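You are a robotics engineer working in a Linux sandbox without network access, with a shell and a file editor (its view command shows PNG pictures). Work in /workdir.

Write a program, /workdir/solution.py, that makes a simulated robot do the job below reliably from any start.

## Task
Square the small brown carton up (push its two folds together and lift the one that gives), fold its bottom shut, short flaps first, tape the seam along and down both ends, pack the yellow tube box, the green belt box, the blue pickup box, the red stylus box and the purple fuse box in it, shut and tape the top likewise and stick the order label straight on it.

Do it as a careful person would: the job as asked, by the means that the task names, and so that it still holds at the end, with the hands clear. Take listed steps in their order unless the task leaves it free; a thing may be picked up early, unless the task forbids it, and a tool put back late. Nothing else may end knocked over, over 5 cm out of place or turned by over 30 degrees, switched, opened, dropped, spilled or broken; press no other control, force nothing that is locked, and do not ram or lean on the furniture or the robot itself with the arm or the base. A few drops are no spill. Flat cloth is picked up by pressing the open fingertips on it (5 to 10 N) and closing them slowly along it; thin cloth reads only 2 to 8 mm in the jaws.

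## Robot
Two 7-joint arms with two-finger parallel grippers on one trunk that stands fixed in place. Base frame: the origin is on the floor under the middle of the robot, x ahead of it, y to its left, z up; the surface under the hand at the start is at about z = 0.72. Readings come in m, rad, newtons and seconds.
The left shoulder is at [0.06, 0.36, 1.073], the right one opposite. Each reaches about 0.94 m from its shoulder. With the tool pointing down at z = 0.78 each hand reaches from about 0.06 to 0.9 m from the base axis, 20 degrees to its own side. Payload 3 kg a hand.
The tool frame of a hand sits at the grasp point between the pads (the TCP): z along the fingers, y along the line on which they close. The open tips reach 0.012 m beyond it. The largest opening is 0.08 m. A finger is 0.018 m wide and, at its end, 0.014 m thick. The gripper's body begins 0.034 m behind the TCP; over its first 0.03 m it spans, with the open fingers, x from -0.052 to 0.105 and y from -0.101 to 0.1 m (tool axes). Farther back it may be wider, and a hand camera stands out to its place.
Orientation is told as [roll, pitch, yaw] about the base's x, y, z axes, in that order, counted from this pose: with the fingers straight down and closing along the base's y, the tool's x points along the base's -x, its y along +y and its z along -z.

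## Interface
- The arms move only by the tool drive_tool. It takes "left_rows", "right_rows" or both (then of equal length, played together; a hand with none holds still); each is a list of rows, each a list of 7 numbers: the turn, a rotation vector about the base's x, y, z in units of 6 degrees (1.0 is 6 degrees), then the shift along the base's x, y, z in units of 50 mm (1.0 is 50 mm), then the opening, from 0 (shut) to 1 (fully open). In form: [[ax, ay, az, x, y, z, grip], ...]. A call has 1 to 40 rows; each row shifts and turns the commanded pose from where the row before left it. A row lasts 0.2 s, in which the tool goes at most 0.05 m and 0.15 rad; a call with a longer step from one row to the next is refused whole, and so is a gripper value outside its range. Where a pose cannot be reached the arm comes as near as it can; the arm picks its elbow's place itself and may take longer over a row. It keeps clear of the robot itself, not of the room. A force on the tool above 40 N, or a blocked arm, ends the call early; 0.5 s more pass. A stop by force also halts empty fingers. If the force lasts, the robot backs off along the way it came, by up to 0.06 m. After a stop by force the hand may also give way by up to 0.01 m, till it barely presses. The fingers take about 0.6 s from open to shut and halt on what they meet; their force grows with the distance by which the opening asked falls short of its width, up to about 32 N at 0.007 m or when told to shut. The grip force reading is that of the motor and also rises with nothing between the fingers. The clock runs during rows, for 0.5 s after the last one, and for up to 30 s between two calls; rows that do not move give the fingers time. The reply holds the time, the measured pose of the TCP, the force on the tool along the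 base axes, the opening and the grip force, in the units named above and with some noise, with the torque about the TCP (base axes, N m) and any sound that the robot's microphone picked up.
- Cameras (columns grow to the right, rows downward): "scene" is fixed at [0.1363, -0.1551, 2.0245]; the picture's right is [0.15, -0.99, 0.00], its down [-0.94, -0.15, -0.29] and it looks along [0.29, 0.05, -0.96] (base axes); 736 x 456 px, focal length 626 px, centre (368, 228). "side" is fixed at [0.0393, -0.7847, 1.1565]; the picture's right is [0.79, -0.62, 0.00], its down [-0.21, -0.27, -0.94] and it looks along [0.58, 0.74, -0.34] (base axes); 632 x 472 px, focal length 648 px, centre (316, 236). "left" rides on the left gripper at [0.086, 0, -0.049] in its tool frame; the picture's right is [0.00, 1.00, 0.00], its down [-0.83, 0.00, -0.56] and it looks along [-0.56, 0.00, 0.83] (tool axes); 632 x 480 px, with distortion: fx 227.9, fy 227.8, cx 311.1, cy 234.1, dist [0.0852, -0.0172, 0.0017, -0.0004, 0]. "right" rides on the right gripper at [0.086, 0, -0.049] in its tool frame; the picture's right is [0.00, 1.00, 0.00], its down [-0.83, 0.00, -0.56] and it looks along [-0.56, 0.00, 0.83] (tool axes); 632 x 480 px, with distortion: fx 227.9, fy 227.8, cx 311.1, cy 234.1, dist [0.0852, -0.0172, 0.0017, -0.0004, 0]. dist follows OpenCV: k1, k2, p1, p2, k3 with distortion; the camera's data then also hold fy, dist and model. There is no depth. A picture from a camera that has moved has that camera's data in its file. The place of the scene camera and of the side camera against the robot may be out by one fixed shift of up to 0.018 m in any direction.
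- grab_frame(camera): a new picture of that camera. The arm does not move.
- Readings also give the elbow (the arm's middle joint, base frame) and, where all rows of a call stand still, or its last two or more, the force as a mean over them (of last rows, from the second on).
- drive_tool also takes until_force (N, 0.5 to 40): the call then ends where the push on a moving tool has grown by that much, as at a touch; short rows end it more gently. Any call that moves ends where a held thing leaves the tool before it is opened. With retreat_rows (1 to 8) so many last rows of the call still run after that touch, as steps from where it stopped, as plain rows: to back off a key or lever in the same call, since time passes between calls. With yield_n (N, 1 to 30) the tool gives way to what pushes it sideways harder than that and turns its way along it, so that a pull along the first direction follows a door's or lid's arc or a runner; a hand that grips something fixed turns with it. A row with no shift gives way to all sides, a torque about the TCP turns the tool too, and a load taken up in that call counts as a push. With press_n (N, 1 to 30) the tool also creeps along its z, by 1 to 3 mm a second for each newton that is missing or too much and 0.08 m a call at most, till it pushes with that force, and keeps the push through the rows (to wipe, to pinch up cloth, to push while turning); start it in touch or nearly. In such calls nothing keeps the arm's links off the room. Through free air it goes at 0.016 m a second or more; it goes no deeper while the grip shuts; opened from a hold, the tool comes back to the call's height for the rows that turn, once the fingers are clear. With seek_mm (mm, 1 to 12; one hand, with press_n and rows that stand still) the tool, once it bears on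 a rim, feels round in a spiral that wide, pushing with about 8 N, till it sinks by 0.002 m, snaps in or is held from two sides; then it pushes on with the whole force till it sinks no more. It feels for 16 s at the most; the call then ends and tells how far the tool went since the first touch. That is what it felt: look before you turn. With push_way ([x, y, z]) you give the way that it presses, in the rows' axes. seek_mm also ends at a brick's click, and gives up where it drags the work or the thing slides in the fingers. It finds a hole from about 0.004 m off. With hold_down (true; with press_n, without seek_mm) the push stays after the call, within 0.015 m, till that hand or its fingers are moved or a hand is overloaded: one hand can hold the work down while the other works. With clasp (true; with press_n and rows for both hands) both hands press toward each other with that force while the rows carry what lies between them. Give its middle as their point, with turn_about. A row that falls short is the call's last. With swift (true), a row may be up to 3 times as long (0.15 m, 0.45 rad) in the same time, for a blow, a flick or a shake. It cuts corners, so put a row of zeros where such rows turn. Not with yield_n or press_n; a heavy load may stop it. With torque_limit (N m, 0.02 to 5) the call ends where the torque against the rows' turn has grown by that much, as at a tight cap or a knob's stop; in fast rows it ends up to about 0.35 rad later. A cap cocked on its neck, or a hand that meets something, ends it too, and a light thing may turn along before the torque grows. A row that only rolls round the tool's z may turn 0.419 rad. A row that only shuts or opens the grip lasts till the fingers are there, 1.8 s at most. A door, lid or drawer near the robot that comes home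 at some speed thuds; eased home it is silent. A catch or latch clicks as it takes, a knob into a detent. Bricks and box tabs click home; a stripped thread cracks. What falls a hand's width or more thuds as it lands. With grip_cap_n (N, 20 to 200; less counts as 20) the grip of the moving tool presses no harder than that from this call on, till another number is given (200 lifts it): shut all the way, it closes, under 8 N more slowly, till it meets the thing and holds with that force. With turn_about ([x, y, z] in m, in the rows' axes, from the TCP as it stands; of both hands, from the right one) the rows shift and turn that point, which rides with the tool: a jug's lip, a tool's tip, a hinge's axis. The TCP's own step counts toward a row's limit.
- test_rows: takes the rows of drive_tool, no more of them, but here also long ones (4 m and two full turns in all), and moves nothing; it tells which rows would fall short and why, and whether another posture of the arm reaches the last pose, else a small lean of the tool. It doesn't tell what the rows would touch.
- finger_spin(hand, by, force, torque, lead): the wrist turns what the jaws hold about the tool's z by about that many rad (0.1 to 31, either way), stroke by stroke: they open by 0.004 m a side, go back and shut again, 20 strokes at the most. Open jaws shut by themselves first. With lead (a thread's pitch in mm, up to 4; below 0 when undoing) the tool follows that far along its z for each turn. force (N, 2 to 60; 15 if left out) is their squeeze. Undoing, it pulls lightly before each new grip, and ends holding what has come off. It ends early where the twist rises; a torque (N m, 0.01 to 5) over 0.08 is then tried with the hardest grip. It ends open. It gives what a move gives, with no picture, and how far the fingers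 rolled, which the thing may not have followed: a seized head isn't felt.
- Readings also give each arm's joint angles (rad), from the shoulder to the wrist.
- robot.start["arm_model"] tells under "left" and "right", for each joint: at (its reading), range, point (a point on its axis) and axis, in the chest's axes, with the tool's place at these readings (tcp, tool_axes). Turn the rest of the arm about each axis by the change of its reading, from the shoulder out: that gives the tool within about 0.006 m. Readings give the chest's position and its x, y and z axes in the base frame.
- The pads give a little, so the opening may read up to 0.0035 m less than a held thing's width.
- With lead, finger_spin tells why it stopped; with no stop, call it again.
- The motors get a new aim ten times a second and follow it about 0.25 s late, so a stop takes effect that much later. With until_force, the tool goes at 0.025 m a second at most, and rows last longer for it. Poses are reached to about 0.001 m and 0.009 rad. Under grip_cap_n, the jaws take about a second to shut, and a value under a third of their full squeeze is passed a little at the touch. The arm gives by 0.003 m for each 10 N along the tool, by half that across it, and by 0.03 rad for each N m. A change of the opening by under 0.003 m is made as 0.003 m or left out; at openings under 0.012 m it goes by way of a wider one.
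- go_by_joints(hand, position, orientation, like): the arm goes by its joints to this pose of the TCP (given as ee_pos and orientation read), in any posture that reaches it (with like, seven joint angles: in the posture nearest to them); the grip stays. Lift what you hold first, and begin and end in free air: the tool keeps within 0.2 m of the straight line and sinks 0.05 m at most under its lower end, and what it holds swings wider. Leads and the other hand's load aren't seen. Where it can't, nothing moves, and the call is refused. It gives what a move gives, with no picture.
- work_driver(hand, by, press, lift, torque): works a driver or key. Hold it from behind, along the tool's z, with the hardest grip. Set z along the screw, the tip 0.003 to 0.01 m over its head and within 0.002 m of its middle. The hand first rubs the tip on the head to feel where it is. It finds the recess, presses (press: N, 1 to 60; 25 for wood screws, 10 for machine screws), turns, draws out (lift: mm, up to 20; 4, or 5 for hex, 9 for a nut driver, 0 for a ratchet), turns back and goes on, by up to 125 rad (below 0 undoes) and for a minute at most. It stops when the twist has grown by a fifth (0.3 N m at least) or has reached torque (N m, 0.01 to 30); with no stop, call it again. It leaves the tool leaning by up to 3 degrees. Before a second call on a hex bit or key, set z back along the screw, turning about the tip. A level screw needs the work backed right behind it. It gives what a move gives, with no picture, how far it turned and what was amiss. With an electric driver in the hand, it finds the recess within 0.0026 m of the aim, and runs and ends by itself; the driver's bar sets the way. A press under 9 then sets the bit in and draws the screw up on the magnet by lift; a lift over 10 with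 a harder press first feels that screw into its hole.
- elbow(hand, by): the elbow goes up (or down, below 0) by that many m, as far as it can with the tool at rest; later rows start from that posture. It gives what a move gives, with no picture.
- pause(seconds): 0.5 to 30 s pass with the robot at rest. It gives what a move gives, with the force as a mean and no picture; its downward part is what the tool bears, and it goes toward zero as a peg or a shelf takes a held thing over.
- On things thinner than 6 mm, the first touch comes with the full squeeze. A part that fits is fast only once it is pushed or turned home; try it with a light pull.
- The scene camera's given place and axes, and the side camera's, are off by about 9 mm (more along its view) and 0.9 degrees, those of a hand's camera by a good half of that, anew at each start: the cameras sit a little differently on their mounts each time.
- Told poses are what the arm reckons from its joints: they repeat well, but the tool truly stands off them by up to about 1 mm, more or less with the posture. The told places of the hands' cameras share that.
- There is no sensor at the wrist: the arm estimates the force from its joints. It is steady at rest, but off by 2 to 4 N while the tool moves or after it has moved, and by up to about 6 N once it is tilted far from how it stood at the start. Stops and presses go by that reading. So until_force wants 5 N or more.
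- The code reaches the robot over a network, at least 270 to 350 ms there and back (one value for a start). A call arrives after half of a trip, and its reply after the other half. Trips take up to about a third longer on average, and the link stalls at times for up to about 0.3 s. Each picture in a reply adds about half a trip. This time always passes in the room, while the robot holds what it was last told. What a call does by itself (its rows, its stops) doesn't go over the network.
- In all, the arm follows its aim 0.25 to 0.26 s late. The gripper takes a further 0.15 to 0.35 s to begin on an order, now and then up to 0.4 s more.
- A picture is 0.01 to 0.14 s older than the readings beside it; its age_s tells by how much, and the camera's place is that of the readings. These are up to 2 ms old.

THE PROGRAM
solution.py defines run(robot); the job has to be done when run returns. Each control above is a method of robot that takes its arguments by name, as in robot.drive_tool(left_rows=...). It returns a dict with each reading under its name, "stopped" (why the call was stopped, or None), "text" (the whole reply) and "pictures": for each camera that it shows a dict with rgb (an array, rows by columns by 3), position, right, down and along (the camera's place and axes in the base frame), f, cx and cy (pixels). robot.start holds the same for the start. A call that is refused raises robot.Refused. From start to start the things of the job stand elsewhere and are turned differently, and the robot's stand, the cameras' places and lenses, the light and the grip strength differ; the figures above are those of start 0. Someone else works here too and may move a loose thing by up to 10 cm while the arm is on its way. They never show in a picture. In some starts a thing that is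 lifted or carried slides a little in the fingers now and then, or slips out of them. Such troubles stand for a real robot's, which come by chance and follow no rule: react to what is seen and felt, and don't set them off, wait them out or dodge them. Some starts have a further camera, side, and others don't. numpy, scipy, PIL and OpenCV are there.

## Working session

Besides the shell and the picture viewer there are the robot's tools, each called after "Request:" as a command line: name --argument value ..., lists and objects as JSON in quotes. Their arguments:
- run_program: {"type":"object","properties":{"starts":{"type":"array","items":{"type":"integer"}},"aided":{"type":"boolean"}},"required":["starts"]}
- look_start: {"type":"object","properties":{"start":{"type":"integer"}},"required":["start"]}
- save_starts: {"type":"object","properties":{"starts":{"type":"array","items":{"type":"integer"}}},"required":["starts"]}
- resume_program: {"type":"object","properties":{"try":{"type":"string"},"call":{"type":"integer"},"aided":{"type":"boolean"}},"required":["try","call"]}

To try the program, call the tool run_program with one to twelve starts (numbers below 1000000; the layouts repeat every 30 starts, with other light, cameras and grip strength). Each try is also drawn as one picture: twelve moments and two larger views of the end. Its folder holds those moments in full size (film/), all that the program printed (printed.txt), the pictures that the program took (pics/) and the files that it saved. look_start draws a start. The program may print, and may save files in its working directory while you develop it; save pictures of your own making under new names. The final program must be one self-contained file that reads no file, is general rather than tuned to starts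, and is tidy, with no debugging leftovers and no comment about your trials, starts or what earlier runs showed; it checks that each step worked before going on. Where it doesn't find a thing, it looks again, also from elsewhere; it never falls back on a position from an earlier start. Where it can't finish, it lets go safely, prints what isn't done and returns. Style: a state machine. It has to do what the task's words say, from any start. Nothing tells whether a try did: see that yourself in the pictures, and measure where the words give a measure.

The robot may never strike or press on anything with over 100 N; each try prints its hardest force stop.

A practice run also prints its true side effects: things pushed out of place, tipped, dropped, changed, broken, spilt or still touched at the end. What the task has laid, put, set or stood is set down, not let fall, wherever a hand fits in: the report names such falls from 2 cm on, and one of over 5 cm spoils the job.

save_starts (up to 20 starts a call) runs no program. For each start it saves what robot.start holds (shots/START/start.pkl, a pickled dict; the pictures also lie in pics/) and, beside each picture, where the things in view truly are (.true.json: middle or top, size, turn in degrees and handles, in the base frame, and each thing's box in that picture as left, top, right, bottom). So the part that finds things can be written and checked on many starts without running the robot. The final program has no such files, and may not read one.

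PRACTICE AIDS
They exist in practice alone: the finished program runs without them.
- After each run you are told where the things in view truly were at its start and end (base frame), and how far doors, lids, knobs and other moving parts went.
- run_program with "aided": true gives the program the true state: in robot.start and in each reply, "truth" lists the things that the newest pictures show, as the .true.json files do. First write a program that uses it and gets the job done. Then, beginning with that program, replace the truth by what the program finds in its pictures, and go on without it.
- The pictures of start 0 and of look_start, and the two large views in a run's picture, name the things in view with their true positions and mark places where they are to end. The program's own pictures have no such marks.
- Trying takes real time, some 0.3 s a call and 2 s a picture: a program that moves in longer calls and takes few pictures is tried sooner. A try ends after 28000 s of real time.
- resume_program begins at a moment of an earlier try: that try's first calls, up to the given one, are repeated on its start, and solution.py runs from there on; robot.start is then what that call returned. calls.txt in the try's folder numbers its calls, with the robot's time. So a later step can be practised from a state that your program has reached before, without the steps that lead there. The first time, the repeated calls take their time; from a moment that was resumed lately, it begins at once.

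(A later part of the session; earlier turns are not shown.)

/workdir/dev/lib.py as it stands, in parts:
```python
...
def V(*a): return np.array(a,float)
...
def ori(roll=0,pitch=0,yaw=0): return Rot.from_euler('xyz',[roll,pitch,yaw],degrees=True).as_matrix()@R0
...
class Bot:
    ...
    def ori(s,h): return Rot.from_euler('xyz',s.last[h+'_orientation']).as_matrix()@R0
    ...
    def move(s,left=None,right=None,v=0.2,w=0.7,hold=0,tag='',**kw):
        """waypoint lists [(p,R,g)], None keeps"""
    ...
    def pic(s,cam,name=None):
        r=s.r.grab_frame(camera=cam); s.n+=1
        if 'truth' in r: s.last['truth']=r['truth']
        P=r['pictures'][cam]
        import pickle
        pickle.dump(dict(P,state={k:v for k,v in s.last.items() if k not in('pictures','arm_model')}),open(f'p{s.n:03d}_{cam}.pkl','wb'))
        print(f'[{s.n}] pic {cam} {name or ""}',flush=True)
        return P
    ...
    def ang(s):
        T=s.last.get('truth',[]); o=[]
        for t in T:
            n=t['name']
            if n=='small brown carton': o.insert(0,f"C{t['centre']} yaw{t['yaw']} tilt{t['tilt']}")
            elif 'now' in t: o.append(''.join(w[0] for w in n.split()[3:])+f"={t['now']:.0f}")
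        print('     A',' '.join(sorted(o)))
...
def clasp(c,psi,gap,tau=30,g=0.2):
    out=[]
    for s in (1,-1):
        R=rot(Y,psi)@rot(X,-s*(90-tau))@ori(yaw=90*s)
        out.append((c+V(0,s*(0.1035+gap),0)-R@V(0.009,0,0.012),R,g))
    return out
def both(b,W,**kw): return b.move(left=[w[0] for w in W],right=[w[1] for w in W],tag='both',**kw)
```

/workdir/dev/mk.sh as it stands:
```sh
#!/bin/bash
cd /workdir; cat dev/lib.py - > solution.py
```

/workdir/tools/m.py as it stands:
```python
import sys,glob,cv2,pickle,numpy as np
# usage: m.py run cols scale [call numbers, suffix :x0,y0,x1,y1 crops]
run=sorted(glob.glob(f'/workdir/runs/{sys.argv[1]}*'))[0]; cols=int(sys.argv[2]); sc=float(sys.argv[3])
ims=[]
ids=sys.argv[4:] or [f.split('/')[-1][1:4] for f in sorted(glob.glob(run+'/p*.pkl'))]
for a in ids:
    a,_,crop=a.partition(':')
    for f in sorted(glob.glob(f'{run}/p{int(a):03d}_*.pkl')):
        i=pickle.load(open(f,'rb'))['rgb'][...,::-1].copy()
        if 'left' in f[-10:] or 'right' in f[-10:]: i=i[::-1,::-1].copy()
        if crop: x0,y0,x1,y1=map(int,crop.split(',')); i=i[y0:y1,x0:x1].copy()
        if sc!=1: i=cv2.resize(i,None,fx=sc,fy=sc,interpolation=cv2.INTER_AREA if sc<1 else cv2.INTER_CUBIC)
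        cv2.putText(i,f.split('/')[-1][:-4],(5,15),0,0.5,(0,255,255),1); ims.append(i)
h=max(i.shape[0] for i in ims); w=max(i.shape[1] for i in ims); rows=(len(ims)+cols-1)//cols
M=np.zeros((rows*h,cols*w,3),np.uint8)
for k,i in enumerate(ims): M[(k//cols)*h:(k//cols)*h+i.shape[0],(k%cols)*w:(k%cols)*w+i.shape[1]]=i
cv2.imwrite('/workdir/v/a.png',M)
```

Request:
run_program --starts '[1,2]' --aided true

```text
start 1: the program ran to its end; ended at 23 s after 9 calls; force stops 1, the hardest at 40 N; side effects: sc carton back is still touched; sc carton left is still touched; picture: runs/023_start1/film.png
truly, at the start (base frame, m): small brown carton middle [0.635, 0.118, 0.732], turned -90.0 degrees; yellow tube box middle [0.857, 0.286, 0.742], turned 63.0 degrees; small brown carton inside top [0.598, 0.117, 0.801], turned -90.0 degrees; green belt box middle [0.705, 0.305, 0.741], turned -90.0 degrees; blue pickup box middle [0.538, 0.398, 0.745], turned 97.0 degrees; red stylus box middle [0.62, 0.27, 0.743], turned -90.0 degrees; purple fuse box middle [0.562, 0.3, 0.741], turned -116.0 degrees; order label middle [0.723, -0.208, 0.805], turned -90.0 degrees; small brown carton back bottom flap middle [0.557, -0.017, 0.74], turned to 0.0 degrees (shut 90.0, open 0.0); small brown carton right bottom flap middle [0.561, -0.05, 0.734], turned to -0.0 degrees (shut 90.0, open 0.0); small brown carton back wall middle [0.635, -0.017, 0.74], turned to 178.0 degrees (shut 90.0, open 0.0); small brown carton front bottom flap middle [0.557, 0.118, 0.732], turned to 0.0 degrees (shut 90.0, open 0.0); small brown carton left bottom flap middle [0.561, 0.15, 0.738], turned to 0.0 degrees (shut 90.0, open 0.0); packing job board middle [0.66, 0.0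, 0.725], turned -90.0 degrees; small brown carton back top flap middle [0.713, -0.017, 0.74], turned to 0.0 degrees (shut 90.0, open 0.0); small brown carton left wall middle [0.635, 0.15, 0.738], turned to 2.0 degrees (shut 90.0, open 0.0)
truly, at the end (base frame, m): small brown carton middle [0.637, 0.117, 0.732], turned -90.0 degrees; yellow tube box middle [0.857, 0.286, 0.742], turned 64.0 degrees; small brown carton inside top [0.6, 0.117, 0.802], turned -90.0 degrees; green belt box middle [0.705, 0.305, 0.741], turned -90.0 degrees; blue pickup box middle [0.538, 0.398, 0.745], turned 97.0 degrees; red stylus box middle [0.62, 0.27, 0.743], turned -90.0 degrees; purple fuse box middle [0.562, 0.3, 0.741], turned -116.0 degrees; order label middle [0.723, -0.208, 0.805], turned -90.0 degrees; small brown carton back wall middle [0.636, -0.018, 0.74], turned to 178.0 degrees (shut 90.0, open 0.0); small brown carton left wall middle [0.638, 0.15, 0.739], turned to 2.0 degrees (shut 90.0, open 0.0); packing job board middle [0.66, 0.0, 0.725], turned -90.0 degrees; small brown carton right bottom flap middle [0.563, -0.05, 0.734], turned to -0.0 degrees (shut 90.0, open 0.0); small brown carton left top flap middle [0.711, 0.15, 0.739], turned to 0.0 degrees (shut 90.0, open 0.0); small brown carton back bottom flap middle [0.559, -0.017, 0.74], turned to 0.0 degrees (shut 90.0, open 0.0); small brown carton back top flap middle [0.714, -0.018, 0.74], turned to 0.0 degrees (shut 90.0, open 0.0); small brown carton left bottom flap middle [0.564, 0.15, 0.739], turned to 0.0 degrees (shut 90.0, open 0.0)
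truly, parts that move: small brown carton back bottom flap turns from 90 (shut) to 0 (open) degrees: 0 at the start, 0 to 0 on the way, 0 at the end; small brown carton right bottom flap turns from 90 (shut) to 0 (open) degrees: -0 at the start, -0 to -0 on the way, -0 at the end; small brown carton back wall turns from 90 (shut) to 0 (open) degrees: 178 at the start, 178 to 178 on the way, 178 at the end; small brown carton front bottom flap turns from 90 (shut) to 0 (open) degrees: 0 at the start, 0 to 0 on the way, 0 at the end; small brown carton left bottom flap turns from 90 (shut) to 0 (open) degrees: 0 at the start, 0 to 0 on the way, 0 at the end; small brown carton back top flap turns from 90 (shut) to 0 (open) degrees: 0 at the start, 0 to 0 on the way, 0 at the end; small brown carton left wall turns from 90 (shut) to 0 (open) degrees: 2 at the start, 2 to 2.1 on the way, 2 at the end; small brown carton left top flap turns from 90 (shut) to 0 (open) degrees: 0 at the start, 0 to 0 on the way, 0 at the end
1798458716.1598806
[1] both left+right rows=19 real=15.4 t=4.5 stop=None 
     l p=[0.6356, 0.1881, 0.7522] e=[0.6 0.6 9.2] er=[-0.1 -0.2  0. ] F=[-8.7, -0.4, 23.6] T=[-0.04, -0.21, -0.01] w=0.0 gf=16.6
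     r p=[0.6347, -0.0517, 0.7542] e=[-0.3  0.3  6.2] er=[ 0.1 -0.2  0. ] F=[-4.5, -2.1, 12.4] T=[0.02, 0.01, -0.19] w=0.0 gf=16.6
[2] right right rows=3 real=9.3 t=6.0 stop=None 
     r p=[0.6369, -0.0371, 0.7545] e=[ 1.9 -5.1  6.5] er=[-0.1 -0.1 -0. ] F=[-0.7, -9.5, 12.1] T=[0.13, 0.02, -0.05] w=0.0 gf=16.8
[3] right right rows=4 real=11.7 t=7.7 stop=None 
     r p=[0.6344, -0.0521, 0.7545] e=[-0.6  4.9  6.5] er=[ 0.4 -0.3  0.1] F=[-1.8, 7.3, 10.0] T=[0.07, -0.01, -0.09] w=0.0 gf=16.9
[4] right right rows=18 real=27.9 t=12.2 stop=None 
     r p=[0.6343, -0.0499, 0.7571] e=[-0.7  0.3  6.2] er=[ 0.1 -0.3  0.1] F=[-4.3, -0.1, 12.3] T=[0.03, -0.14, -0.17] w=0.0 gf=16.6
[5] right right rows=3 real=10.5 t=13.7 stop=None 
     r p=[0.6371, -0.0346, 0.7571] e=[ 2.1 -4.4  6.2] er=[-0.3 -0.4 -0. ] F=[-0.8, -8.1, 13.1] T=[0.0, 0.01, 0.01] w=0.0 gf=16.8
[6] right right rows=4 real=11.9 t=15.4 stop=None 
     r p=[0.6345, -0.05, 0.7574] e=[-0.5  5.2  6.5] er=[ 0.5 -0.2  0.2] F=[-1.7, 10.9, 12.0] T=[0.23, -0.11, -0.05] w=0.0 gf=16.8
[7] right right rows=18 real=24.5 t=19.8 stop=None 
     r p=[0.6345, -0.0437, 0.7576] e=[-0.5  0.7  4.8] er=[-0.2  0.1  0.1] F=[-6.0, -1.3, 11.6] T=[-0.1, 0.06, -0.12] w=0.0 gf=17.2
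[8] right right rows=3 real=9.8 t=21.2 stop=stopped in row 3 (right hand): the force on the tool passed its limit at 40 N (the readings are from after the stop); the commanded pose is now the measured one ['stopped in row 3 (right hand): the force on the tool passed its limit at 40 N (the readings are from after the stop); the commanded pose is now the measured one']
     r p=[0.636, -0.0372, 0.7605] e=[  1.  -12.8   7.7] er=[-0.5  0.   0. ] F=[-1.2, 1.6, 1.3] T=[-0.08, -0.07, -0.13] w=0.0 gf=0.0
[9] right right rows=2 real=6.7 t=22.4 stop=None 
     r p=[0.6355, -0.046, 0.7578] e=[0.5 3.4 5. ] er=[ 0.5 -0.3  0.2] F=[-1.0, 13.8, 13.7] T=[0.12, -0.16, -0.05] w=0.0 gf=0.1
     A C[0.637, 0.117, 0.733] yaw-90.0 tilt0 bbf=0 btf=0 bw=178 lbf=0 ltf=0 lw=2 rbf=-0
1798458843.865212

start 2: the program ran to its end; ended at 23 s after 9 calls; force stops 0; side effects: sc carton back is still touched; sc carton left is still touched; picture: runs/023_start2/film.png
truly, at the start (base frame, m): small brown carton middle [0.635, 0.068, 0.732], turned -90.0 degrees; yellow tube box middle [0.785, 0.255, 0.747], turned -90.0 degrees; small brown carton inside top [0.598, 0.067, 0.801], turned -90.0 degrees; green belt box middle [0.705, 0.255, 0.741], turned -90.0 degrees; blue pickup box middle [0.698, 0.353, 0.744], turned -65.0 degrees; red stylus box middle [0.774, 0.062, 0.743], turned -176.0 degrees; purple fuse box middle [0.539, 0.242, 0.741], turned -132.0 degrees; order label middle [0.723, -0.258, 0.805], turned -90.0 degrees; label feeder middle [0.761, -0.258, 0.767], turned -90.0 degrees; small brown carton left bottom flap middle [0.561, 0.1, 0.738], turned to 0.0 degrees (shut 90.0, open 0.0); small brown carton left wall middle [0.635, 0.1, 0.738],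 turned to 2.0 degrees (shut 90.0, open 0.0); red tape gun middle [0.661, -0.385, 0.759], turned 180.0 degrees; small brown carton right wall middle [0.635, -0.1, 0.734], turned to 2.0 degrees (shut 90.0, open 0.0); small brown carton right top flap middle [0.709, -0.1, 0.734], turned to -0.0 degrees (shut 90.0, open 0.0); small brown carton back wall middle [0.635, -0.067, 0.74], turned to 178.0 degrees (shut 90.0, open 0.0); small brown carton front bottom flap middle [0.557, 0.068, 0.732], turned to 0.0 degrees (shut 90.0, open 0.0)
truly, at the end (base frame, m): small brown carton middle [0.637, 0.068, 0.732], turned -90.0 degrees; yellow tube box middle [0.785, 0.255, 0.747], turned -90.0 degrees; small brown carton inside top [0.6, 0.068, 0.801], turned -90.0 degrees; green belt box middle [0.705, 0.255, 0.741], turned -90.0 degrees; blue pickup box middle [0.698, 0.353, 0.744], turned -65.0 degrees; red stylus box middle [0.774, 0.062, 0.743], turned -176.0 degrees; purple fuse box middle [0.539, 0.242, 0.741], turned -132.0 degrees; order label middle [0.723, -0.258, 0.805], turned -90.0 degrees; small brown carton right wall middle [0.637, -0.1, 0.734], turned to 2.0 degrees (shut 90.0, open 0.0); small brown carton back wall middle [0.637, -0.067, 0.74], turned to 178.0 degrees (shut 90.0, open 0.0); small brown carton left wall middle [0.637, 0.1, 0.738], turned to 2.1 degrees (shut 90.0, open 0.0); packing job board middle [0.66, -0.05, 0.725], turned -90.0 degrees; small brown carton right bottom flap middle [0.563, -0.1, 0.734], turned to -0.0 degrees (shut 90.0, open 0.0); small brown carton right top flap middle [0.71, -0.1, 0.734], turned to -0.0 degrees (shut 90.0, open 0.0); small brown carton back bottom flap middle [0.559, -0.067, 0.74], turned to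 0.0 degrees (shut 90.0, open 0.0); small brown carton left bottom flap middle [0.564, 0.1, 0.738], turned to 0.0 degrees (shut 90.0, open 0.0)
truly, parts that move: small brown carton left bottom flap turns from 90 (shut) to 0 (open) degrees: 0 at the start, 0 to 0 on the way, 0 at the end; small brown carton left wall turns from 90 (shut) to 0 (open) degrees: 2 at the start, 2 to 2.1 on the way, 2.1 at the end; small brown carton right wall turns from 90 (shut) to 0 (open) degrees: 2 at the start, 2 to 2 on the way, 2 at the end; small brown carton right top flap turns from 90 (shut) to 0 (open) degrees: -0 at the start, -0 to -0 on the way, -0 at the end; small brown carton back wall turns from 90 (shut) to 0 (open) degrees: 178 at the start, 178 to 178 on the way, 178 at the end; small brown carton front bottom flap turns from 90 (shut) to 0 (open) degrees: 0 at the start, 0 to 0 on the way, 0 at the end; small brown carton right bottom flap turns from 90 (shut) to 0 (open) degrees: -0 at the start, -0 to -0 on the way, -0 at the end; small brown carton left top flap turns from 90 (shut) to 0 (open) degrees: 0 at the start, 0 to 0 on the way, 0 at the end
1798458717.0360417
[1] both left+right rows=19 real=14.0 t=4.6 stop=None 
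     l p=[0.6351, 0.1375, 0.7533] e=[ 0.1 -0.  10.3] er=[-0.1 -0.1 -0.2] F=[-8.0, 2.2, 24.3] T=[-0.03, 0.26, 0.11] w=0.0 gf=18.5
     r p=[0.6341, -0.1015, 0.7542] e=[-0.9  0.5  6.2] er=[ 0.  -0.2  0. ] F=[-5.7, -3.0, 15.0] T=[0.03, 0.05, 0.01] w=0.0 gf=18.3
[2] right right rows=3 real=7.5 t=6.0 stop=None 
     r p=[0.6371, -0.0866, 0.7544] e=[ 2.1 -4.6  6.4] er=[-0.1 -0.2 -0.1] F=[0.2, -11.8, 11.5] T=[0.09, 0.11, 0.06] w=0.0 gf=18.4
[3] right right rows=4 real=11.5 t=7.7 stop=None 
     r p=[0.6349, -0.1003, 0.7544] e=[-0.1  6.7  6.4] er=[ 0.3 -0.4  0.1] F=[0.4, 9.9, 10.4] T=[0.01, 0.39, -0.01] w=0.0 gf=18.7
[4] right right rows=18 real=24.4 t=12.1 stop=None 
     r p=[0.6343, -0.0995, 0.7568] e=[-0.7  0.7  5.9] er=[ 0.  -0.1 -0.2] F=[0.2, 0.5, 12.9] T=[-0.08, 0.56, 0.25] w=0.0 gf=18.8
[5] right right rows=3 real=11.1 t=13.5 stop=None 
     r p=[0.6363, -0.084, 0.7569] e=[ 1.3 -3.8  6. ] er=[-0.3 -0.2 -0.3] F=[-0.9, -8.5, 9.8] T=[0.21, 0.16, 0.05] w=0.0 gf=19.2
[6] right right rows=4 real=11.6 t=15.2 stop=None 
     r p=[0.6349, -0.1001, 0.757] e=[-0.1  5.1  6.1] er=[ 0.4 -0.2  0.2] F=[0.8, 8.9, 8.8] T=[0.21, 0.16, 0.02] w=0.0 gf=18.6
[7] right right rows=18 real=29.0 t=19.6 stop=None 
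     r p=[0.6343, -0.0938, 0.7576] e=[-0.7  0.6  4.8] er=[-0.4  0.  -0.2] F=[-3.2, -3.6, 9.6] T=[0.2, 0.37, 0.06] w=0.0 gf=18.5
[8] right right rows=3 real=9.0 t=21.1 stop=None 
     r p=[0.6366, -0.0788, 0.7578] e=[ 1.6 -4.4  5. ] er=[-0.6 -0.1 -0.2] F=[1.6, -12.1, 8.9] T=[0.1, 0.15, -0.01] w=0.0 gf=18.7
[9] right right rows=4 real=8.8 t=22.7 stop=None 
     r p=[0.6342, -0.0931, 0.7579] e=[-0.8  6.3  5.1] er=[ 0.2 -0.1  0.3] F=[2.2, 11.5, 6.6] T=[0.27, 0.31, 0.08] w=0.0 gf=18.0
     A C[0.637, 0.068, 0.732] yaw-90.0 tilt0 bbf=0 bw=178 lbf=0 lw=2 rbf=-0 rtf=-0 rw=2
1798458844.0608025
```

```bash
cd /workdir; dev/mk.sh <<'E'
def run(robot):
    b=Bot(robot); b.g['left']=0; b.g['right']=1
    c=V(0.51,-0.189,0.815)
    b.move(right=[(V(0.5,-0.33,0.96),ori(roll=20,yaw=-45),0.2)],tag='right')
    both(b,[clasp(c+V(0,0,0.07),-42,0.03),clasp(c+V(0,0,0.01),-42,0.015),clasp(c,-42,0.008)],v=[0.2,0.15,0.08]); b.ang()
    for g in (0.003,-0.001,-0.004,-0.007):
        both(b,[clasp(c,-42,g)],v=0.03); b.ang()
        if g==-0.001: b.pic('right'); b.pic('left'); b.pic('scene')
    both(b,[clasp(c+V(0,0,0.04),-42,-0.007)],v=0.1); b.ang(); b.pic('side')
E
```

```text
(no output)
```

Request:
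resume_program --try "runs/018_start0" --call 14 --aided true

```text
start 0: the program ran to its end; ended at 40 s after 11 calls; force stops 0; side effects: sc carton right is still touched; sc carton left is still touched; picture: runs/024_start0/film.png
truly, at the start (base frame, m): small brown carton middle [0.528, -0.084, 0.732], turned -90.0 degrees; yellow tube box middle [0.679, 0.102, 0.747], turned -90.0 degrees; small brown carton inside top [0.491, -0.084, 0.801], turned -90.0 degrees; green belt box middle [0.599, 0.103, 0.741], turned -90.0 degrees; blue pickup box middle [0.514, 0.148, 0.747], turned -90.0 degrees; red stylus box middle [0.513, 0.068, 0.743], turned -90.0 degrees; purple fuse box middle [0.434, 0.104, 0.741], turned -90.0 degrees; order label middle [0.614, -0.41, 0.805], turned -90.0 degrees; small brown carton back wall middle [0.527, -0.219, 0.74], turned to 178.0 degrees (shut 90.0, open 0.0); small brown carton back top flap middle [0.604, -0.22, 0.74], turned to 0.0 degrees (shut 90.0, open 0.0); small brown carton right wall middle [0.527, -0.252, 0.734], turned to 2.0 degrees (shut 90.0, open 0.0); small brown carton right top flap middle [0.6, -0.252, 0.734], turned to -0.0 degrees (shut 90.0, open 0.0); packing job board middle [0.552, -0.202, 0.725], turned -90.0 degrees; small brown carton back bottom flap middle [0.449, -0.219, 0.74], turned to 0.0 degrees (shut 90.0, open 0.0); small brown carton right bottom flap middle [0.453, -0.251, 0.734], turned to -0.0 degrees (shut 90.0, open 0.0); label feeder middle [0.652, -0.41, 0.767], turned -90.0 degrees
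truly, at the end (base frame, m): small brown carton middle [0.535, -0.177, 0.76], turned -85.0 degrees; yellow tube box middle [0.679, 0.102, 0.747], turned -90.0 degrees; small brown carton inside top [0.497, -0.16, 0.827], turned -85.0 degrees; green belt box middle [0.599, 0.103, 0.741], turned -90.0 degrees; blue pickup box middle [0.514, 0.148, 0.747], turned -90.0 degrees; red stylus box middle [0.513, 0.068, 0.743], turned -90.0 degrees; purple fuse box middle [0.434, 0.104, 0.741], turned -90.0 degrees; order label middle [0.614, -0.41, 0.805], turned -90.0 degrees; small brown carton right wall middle [0.545, -0.281, 0.857], turned to 66.8 degrees (shut 90.0, open 0.0); small brown carton right bottom flap middle [0.471, -0.287, 0.857], turned to 1.2 degrees (shut 90.0, open 0.0); small brown carton left wall middle [0.527, -0.087, 0.801], turned to 66.8 degrees (shut 90.0, open 0.0); small brown carton left bottom flap middle [0.454, -0.093, 0.801], turned to 0.0 degrees (shut 90.0, open 0.0); small brown carton left top flap middle [0.601, -0.08, 0.801], turned to 0.0 degrees (shut 90.0, open 0.0); small brown carton right top flap middle [0.618, -0.275, 0.857], turned to -0.0 degrees (shut 90.0, open 0.0); small brown carton back wall middle [0.537, -0.191, 0.898], turned to 113.2 degrees (shut 90.0, open 0.0); small brown carton back bottom flap middle [0.459, -0.198, 0.898], turned to 0.0 degrees (shut 90.0, open 0.0)
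truly, parts that move: small brown carton back wall turns from 90 (shut) to 0 (open) degrees: 178 at the start, 95.6 to 178 on the way, 113.2 at the end; small brown carton back top flap turns from 90 (shut) to 0 (open) degrees: 0 at the start, 0 to 0 on the way, 0 at the end; small brown carton right wall turns from 90 (shut) to 0 (open) degrees: 2 at the start, 2 to 84.4 on the way, 66.8 at the end; small brown carton right top flap turns from 90 (shut) to 0 (open) degrees: -0 at the start, -0 to -0 on the way, -0 at the end; small brown carton back bottom flap turns from 90 (shut) to 0 (open) degrees: 0 at the start, 0 to 0 on the way, 0 at the end; small brown carton right bottom flap turns from 90 (shut) to 0 (open) degrees: -0 at the start, -0 to 2.4 on the way, 1.2 at the end; small brown carton left wall turns from 90 (shut) to 0 (open) degrees: 83.2 at the start, 66.8 to 84.4 on the way, 66.8 at the end; small brown carton left bottom flap turns from 90 (shut) to 0 (open) degrees: 0 at the start, 0 to 0 on the way, 0 at the end
 t=32.4 stop=None 
     l p=[0.5113, -0.0629, 0.8131] e=[ 0.1 -0.3 -0.6] er=[-0.1  0.  -0.2] F=[0.6, -0.5, 0.0] T=[0.05, 0.2, 0.27] w=0.016 gf=0.0
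     r p=[0.5103, -0.3159, 0.8133] e=[-0.9 -0.5 -0.4] er=[-0.1 -0.1 -0.2] F=[0.1, 4.5, 0.0] T=[-0.14, -0.15, -0.11] w=0.0159 gf=0.0
     A C[0.528, -0.179, 0.732] yaw-91.0 tilt0 bbf=0 bw=97 lbf=0 ltf=0 lw=83 rbf=-0 rtf=-0 rw=83
[3] both left+right rows=1 real=3.4 t=33.5 stop=None 
     l p=[0.5113, -0.0682, 0.8137] e=[ 0.1 -0.6  0. ] er=[-0.1  0.  -0.2] F=[1.3, 0.0, -2.0] T=[-0.28, 0.28, 0.08] w=0.016 gf=0.1
     r p=[0.5108, -0.3103, 0.8136] e=[-0.4  0.1 -0.1] er=[-0.1 -0.1 -0.2] F=[0.0, 4.1, -1.6] T=[0.06, -0.2, -0.19] w=0.0159 gf=0.0
     A C[0.528, -0.179, 0.732] yaw-91.0 tilt0 bbf=0 bw=97 lbf=0 ltf=0 lw=83 rbf=-0 rtf=-0 rw=83
[4] both left+right rows=1 real=4.0 t=34.5 stop=None 
     l p=[0.5115, -0.0702, 0.8135] e=[ 0.3  1.4 -0.2] er=[ 0.1  0.1 -0.3] F=[0.9, 2.5, -1.1] T=[-0.22, 0.27, 0.1] w=0.016 gf=0.0
     r p=[0.5103, -0.3078, 0.8139] e=[-0.9 -1.4  0.2] er=[-0.1 -0.1 -0.3] F=[0.0, 0.6, -0.2] T=[0.03, -0.19, -0.1] w=0.0159 gf=0.1
     A C[0.534, -0.181, 0.733] yaw-86.0 tilt1 bbf=0 bw=96 lbf=0 ltf=0 lw=84 rbf=-0 rtf=-0 rw=84
[5] pic right 
[6] pic left 
[7] pic scene 
[8] both left+right rows=1 real=7.6 t=37.1 stop=None 
     l p=[0.5112, -0.0724, 0.8131] e=[-0.   2.2 -0.6] er=[ 0.1  0.1 -0.2] F=[-0.3, 4.7, -1.7] T=[-0.21, 0.25, 0.18] w=0.016 gf=0.1
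     r p=[0.5108, -0.3062, 0.8145] e=[-0.4 -2.8  0.8] er=[-0.1 -0.  -0.4] F=[-0.1, -0.8, -0.9] T=[0.07, -0.16, -0.26] w=0.0159 gf=0.1
     A C[0.535, -0.181, 0.744] yaw-86.0 tilt7 bbf=0 bw=103 lbf=0 ltf=0 lw=77 rbf=1 rtf=-0 rw=77
[9] both left+right rows=1 real=6.6 t=38.1 stop=None 
     l p=[0.5115, -0.0733, 0.8129] e=[ 0.3  4.3 -0.8] er=[ 0.2  0.1 -0.2] F=[-0.5, 9.5, 0.3] T=[-0.14, 0.24, 0.17] w=0.016 gf=0.0
     r p=[0.5109, -0.3063, 0.8145] e=[-0.3 -5.9  0.8] er=[-0.1  0.2 -0.3] F=[0.9, -5.5, -0.6] T=[0.2, -0.01, -0.19] w=0.0159 gf=0.0
     A C[0.535, -0.18, 0.746] yaw-85.0 tilt8 bbf=0 bw=104 fbf=0 lbf=0 ltf=0 lw=76 rbf=2 rtf=-0 rw=76
[10] both left+right rows=2 real=7.4 t=39.3 stop=None 
     l p=[0.5115, -0.0773, 0.8533] e=[ 0.3  0.3 -0.4] er=[ 0.   0.1 -0.2] F=[1.8, 1.0, -0.2] T=[-0.08, 0.11, -0.27] w=0.016 gf=0.1
     r p=[0.5105, -0.301, 0.8537] e=[-0.7 -0.6  0. ] er=[-0.1  0.2 -0.1] F=[1.4, 4.8, -2.6] T=[0.05, -0.17, -0.24] w=0.0159 gf=0.1
     A C[0.535, -0.177, 0.76] yaw-85.0 tilt17 bbf=0 bw=113 lbf=0 ltf=0 lw=67 rbf=1 rtf=-0 rw=67
[11] pic side
```

```bash
cd /workdir; python3 tools/m.py 024 2 0.9
```

```text
(no output)
```

View /workdir/v/a.png

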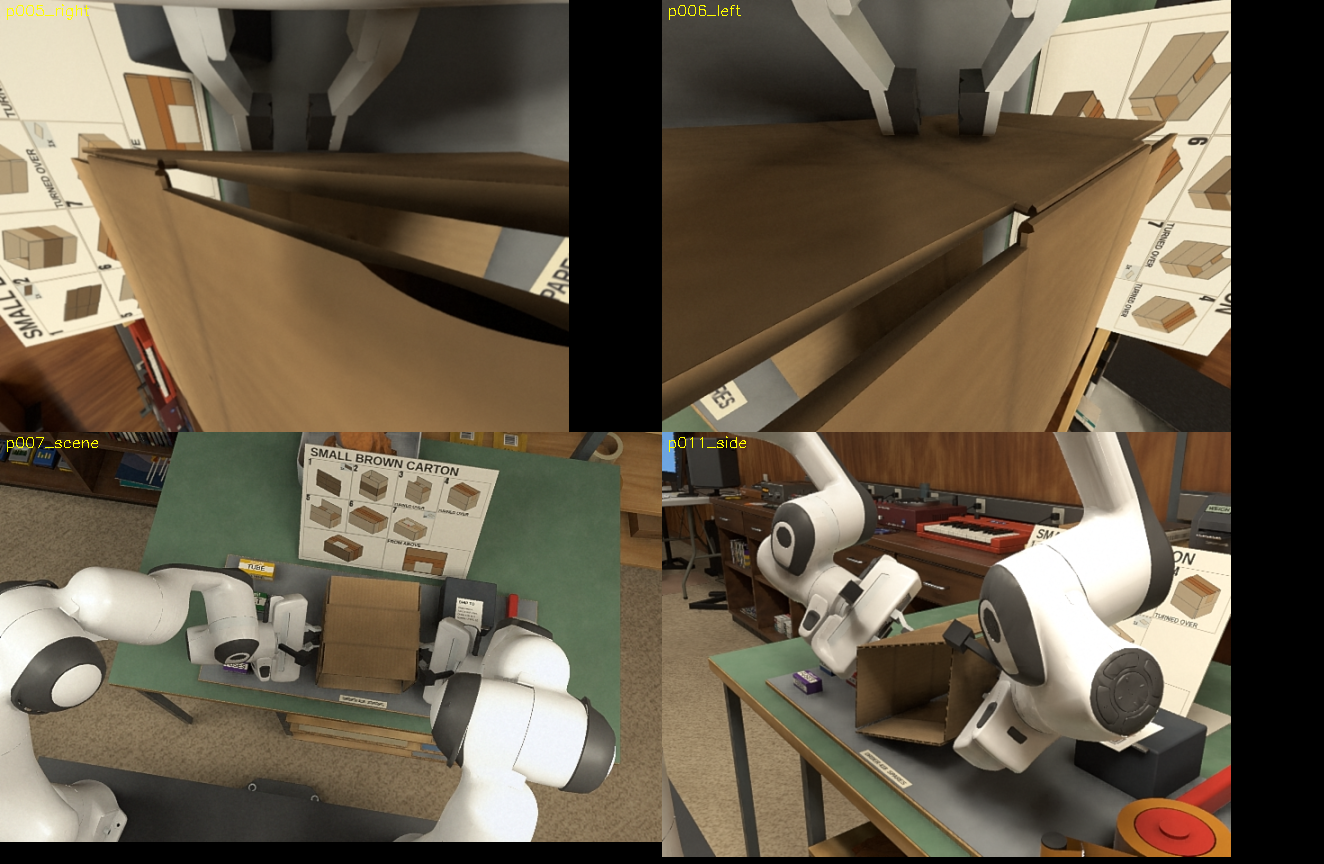

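```bash
cd /workdir; ls; ls runs | tail -30; cat dev/lib.py; cat dev/mk.sh; cat tools/m.py
```

```text
dev
k
pics
runs
shots
solution.py
start0
tools
v
003_start0
004_start0
005_start0
006_start0
007_start0
008_start0
009_start0
010_start0
011_start0
012_start0
013_start0
014_start0
015_start0
016_start0
017_start0
018_start0
019_start0
020_start0
021_start0
022_start0
023_start1
023_start2
024_start0
import math, time
import numpy as np, cv2
from scipy.spatial.transform import Rotation as Rot, Slerp
R0=np.diag([-1.,1.,-1.])
X,Y,Z=np.eye(3)
def V(*a): return np.array(a,float)
def unit(v): v=np.asarray(v,float); return v/np.linalg.norm(v)
def rot(axis,deg): return Rot.from_rotvec(unit(axis)*math.radians(deg)).as_matrix()
def ori(roll=0,pitch=0,yaw=0): return Rot.from_euler('xyz',[roll,pitch,yaw],degrees=True).as_matrix()@R0
def axes(z,x):
    z=unit(z); x=unit(np.asarray(x,float)-z*np.dot(x,z)); return np.column_stack([x,np.cross(z,x),z])
def rotvec(R): return Rot.from_matrix(R).as_rotvec()
class Bot:
    def __init__(s,robot):
        s.r=robot; s.last=dict(robot.start); s.p={}; s.R={}; s.g={}; s.n=0; s.q=False
        s.sync()
        for h in ('left','right'):
            w=s.last[h+'_gripper_width']
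            s.g[h]=0. if s.last[h+'_grasp_force']>5 else min(1,w/0.08)
    def pos(s,h): return np.array(s.last[h+'_ee_pos'])
    def ori(s,h): return Rot.from_euler('xyz',s.last[h+'_orientation']).as_matrix()@R0
    def sync(s):
        for h in ('left','right'): s.p[h]=s.pos(h); s.R[h]=s.ori(h)
    def take(s,r,tag=''):
        s.last.update(r); s.n+=1
        extra=[l for l in r['text'].split('\n') if not any(l.startswith(k) for k in ('t:','stops so far','left_','right_','chest','left joints','right joints'))]
        msg=f"[{s.n}] {tag} t={r.get('t')} stop={r['stopped']} {extra if extra else ''}"
        for h in ('left','right'):
            if h+'_ee_pos' in r and (h in tag or 'both' in tag):
                msg+=f"\n     {h[0]} p={r[h+'_ee_pos']} e={np.round((s.pos(h)-s.p[h])*1000,1)} er={np.round(np.degrees(rotvec(s.ori(h)@s.R[h].T)),1)} F={r.get(h+'_mean force',r[h+'_wrist_force'])} T={r[h+'_ft_torque']} w={r[h+'_gripper_width']} gf={r[h+'_grasp_force']}"+(f" q={r[h+'_joint angles']}" if s.q else '')
        print(msg,flush=True)
        return r
    def move(s,left=None,right=None,v=0.2,w=0.7,hold=0,tag='',**kw):
        """waypoint lists [(p,R,g)], None keeps"""
        W={h:([x] if isinstance(x,tuple) else list(x)) for h,x in (('left',left),('right',right)) if x is not None}
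        n=max(len(x) for x in W.values()); rows={h:[] for h in W}
        for k in range(n):
            seg={}; m=1
            for h,x in W.items():
                p,R,g=(tuple(x[k])+(None,None))[:3] if k<len(x) else (None,None,None)
                p=s.p[h] if p is None else np.asarray(p,float); R=s.R[h] if R is None else R; g=s.g[h] if g is None else g
                d=p-s.p[h]; a=rotvec(R@s.R[h].T); seg[h]=(d,a,g)
                m=max(m,math.ceil(np.linalg.norm(d)/((v[k] if isinstance(v,list) else v)*0.2)-1e-6),math.ceil(np.linalg.norm(a)/(w*0.2)-1e-6))
                s.p[h],s.R[h],s.g[h]=p,R,g
            for h,(d,a,g) in seg.items():
                rows[h]+=[[*map(float,np.degrees(a)/6/m),*map(float,d/0.05/m),float(g)]]*m
        for h in W: rows[h]+=[[0,0,0,0,0,0,float(s.g[h])]]*hold
        N=len(next(iter(rows.values())))
        for i in range(0,N,40):
            t0=time.time()
            r=s.r.drive_tool(**{h+'_rows':x[i:i+40] for h,x in rows.items()},**kw)
            s.take(r,f"{tag} {'+'.join(W)} rows={len(rows[list(W)[0]][i:i+40])} real={time.time()-t0:.1f}")
            if r['stopped'] or 'out of reach' in r['text']:
                for h in W: s.p[h]=s.pos(h); s.R[h]=s.ori(h)
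                break
        return r
    def joints(s,h,p,R,like=None):
        o=Rot.from_matrix(R@R0.T).as_euler('xyz')
        kw={} if like is None else dict(like=list(map(float,like)))
        r=s.r.go_by_joints(hand=h,position=list(map(float,p)),orientation=list(map(float,o)),**kw)
        s.p[h]=np.array(p,float); s.R[h]=R
        return s.take(r,'joints '+h)
    def pic(s,cam,name=None):
        r=s.r.grab_frame(camera=cam); s.n+=1
        if 'truth' in r: s.last['truth']=r['truth']
        P=r['pictures'][cam]
        import pickle
        pickle.dump(dict(P,state={k:v for k,v in s.last.items() if k not in('pictures','arm_model')}),open(f'p{s.n:03d}_{cam}.pkl','wb'))
        print(f'[{s.n}] pic {cam} {name or ""}',flush=True)
        return P
    def truth(s,name):
        for t in s.last.get('truth',[]):
            if t['name']==name: return t
    def ang(s):
        T=s.last.get('truth',[]); o=[]
        for t in T:
            n=t['name']
            if n=='small brown carton': o.insert(0,f"C{t['centre']} yaw{t['yaw']} tilt{t['tilt']}")
            elif 'now' in t: o.append(''.join(w[0] for w in n.split()[3:])+f"={t['now']:.0f}")
        print('     A',' '.join(sorted(o)))
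    def theta(s):
        for t in s.last.get('truth',[]):
            if t['name'].endswith(('right wall','left wall')): return t['now']
            if t['name'].endswith('back wall'): return 180-t['now']
    def show(s,*keys):
        for t in s.last.get('truth',[]):
            if any(k in t['name'] for k in keys):
                print('     T',{k:v for k,v in t.items() if k not in ('box','moves','shut_open','handles')})
CAM_P=V(0.086,0,-0.049); CAM_A=V(-0.5635,0,0.8261); CAM_D=V(-0.8261,0,-0.5635)
def view(target,along,down,dist):
    """tool pose whose camera looks at target"""
    a=unit(along); d=unit(np.asarray(down,float)-a*np.dot(down,a))
    Cw=np.column_stack([np.cross(d,a),d,a]); Ct=np.column_stack([np.cross(CAM_D,CAM_A),CAM_D,CAM_A])
    R=Rot.from_matrix(Cw@Ct.T).as_matrix()
    return np.asarray(target)-a*dist-R@CAM_P,R
def gunpose(roller,phi,e):
    tz=V(math.cos(math.radians(phi)),math.sin(math.radians(phi)),0); t=np.cross(Z,tz); e=math.radians(e)
    u=t*math.cos(e)+Z*math.sin(e); n=-t*math.sin(e)+Z*math.cos(e)
    return roller+0.179*u+0.0345*n-0.015*tz, axes(tz,u)
def clasp(c,psi,gap,tau=30,g=0.2):
    out=[]
    for s in (1,-1):
        R=rot(Y,psi)@rot(X,-s*(90-tau))@ori(yaw=90*s)
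        out.append((c+V(0,s*(0.1035+gap),0)-R@V(0.009,0,0.012),R,g))
    return out
def both(b,W,**kw): return b.move(left=[w[0] for w in W],right=[w[1] for w in W],tag='both',**kw)
#!/bin/bash
cd /workdir; cat dev/lib.py - > solution.py
import sys,glob,cv2,pickle,numpy as np
# usage: m.py run cols scale [call numbers, suffix :x0,y0,x1,y1 crops]
run=sorted(glob.glob(f'/workdir/runs/{sys.argv[1]}*'))[0]; cols=int(sys.argv[2]); sc=float(sys.argv[3])
ims=[]
ids=sys.argv[4:] or [f.split('/')[-1][1:4] for f in sorted(glob.glob(run+'/p*.pkl'))]
for a in ids:
    a,_,crop=a.partition(':')
    for f in sorted(glob.glob(f'{run}/p{int(a):03d}_*.pkl')):
        i=pickle.load(open(f,'rb'))['rgb'][...,::-1].copy()
        if 'left' in f[-10:] or 'right' in f[-10:]: i=i[::-1,::-1].copy()
        if crop: x0,y0,x1,y1=map(int,crop.split(',')); i=i[y0:y1,x0:x1].copy()
        if sc!=1: i=cv2.resize(i,None,fx=sc,fy=sc,interpolation=cv2.INTER_AREA if sc<1 else cv2.INTER_CUBIC)
        cv2.putText(i,f.split('/')[-1][:-4],(5,15),0,0.5,(0,255,255),1); ims.append(i)
h=max(i.shape[0] for i in ims); w=max(i.shape[1] for i in ims); rows=(len(ims)+cols-1)//cols
M=np.zeros((rows*h,cols*w,3),np.uint8)
for k,i in enumerate(ims): M[(k//cols)*h:(k//cols)*h+i.shape[0],(k%cols)*w:(k%cols)*w+i.shape[1]]=i
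cv2.imwrite('/workdir/v/a.png',M)
```

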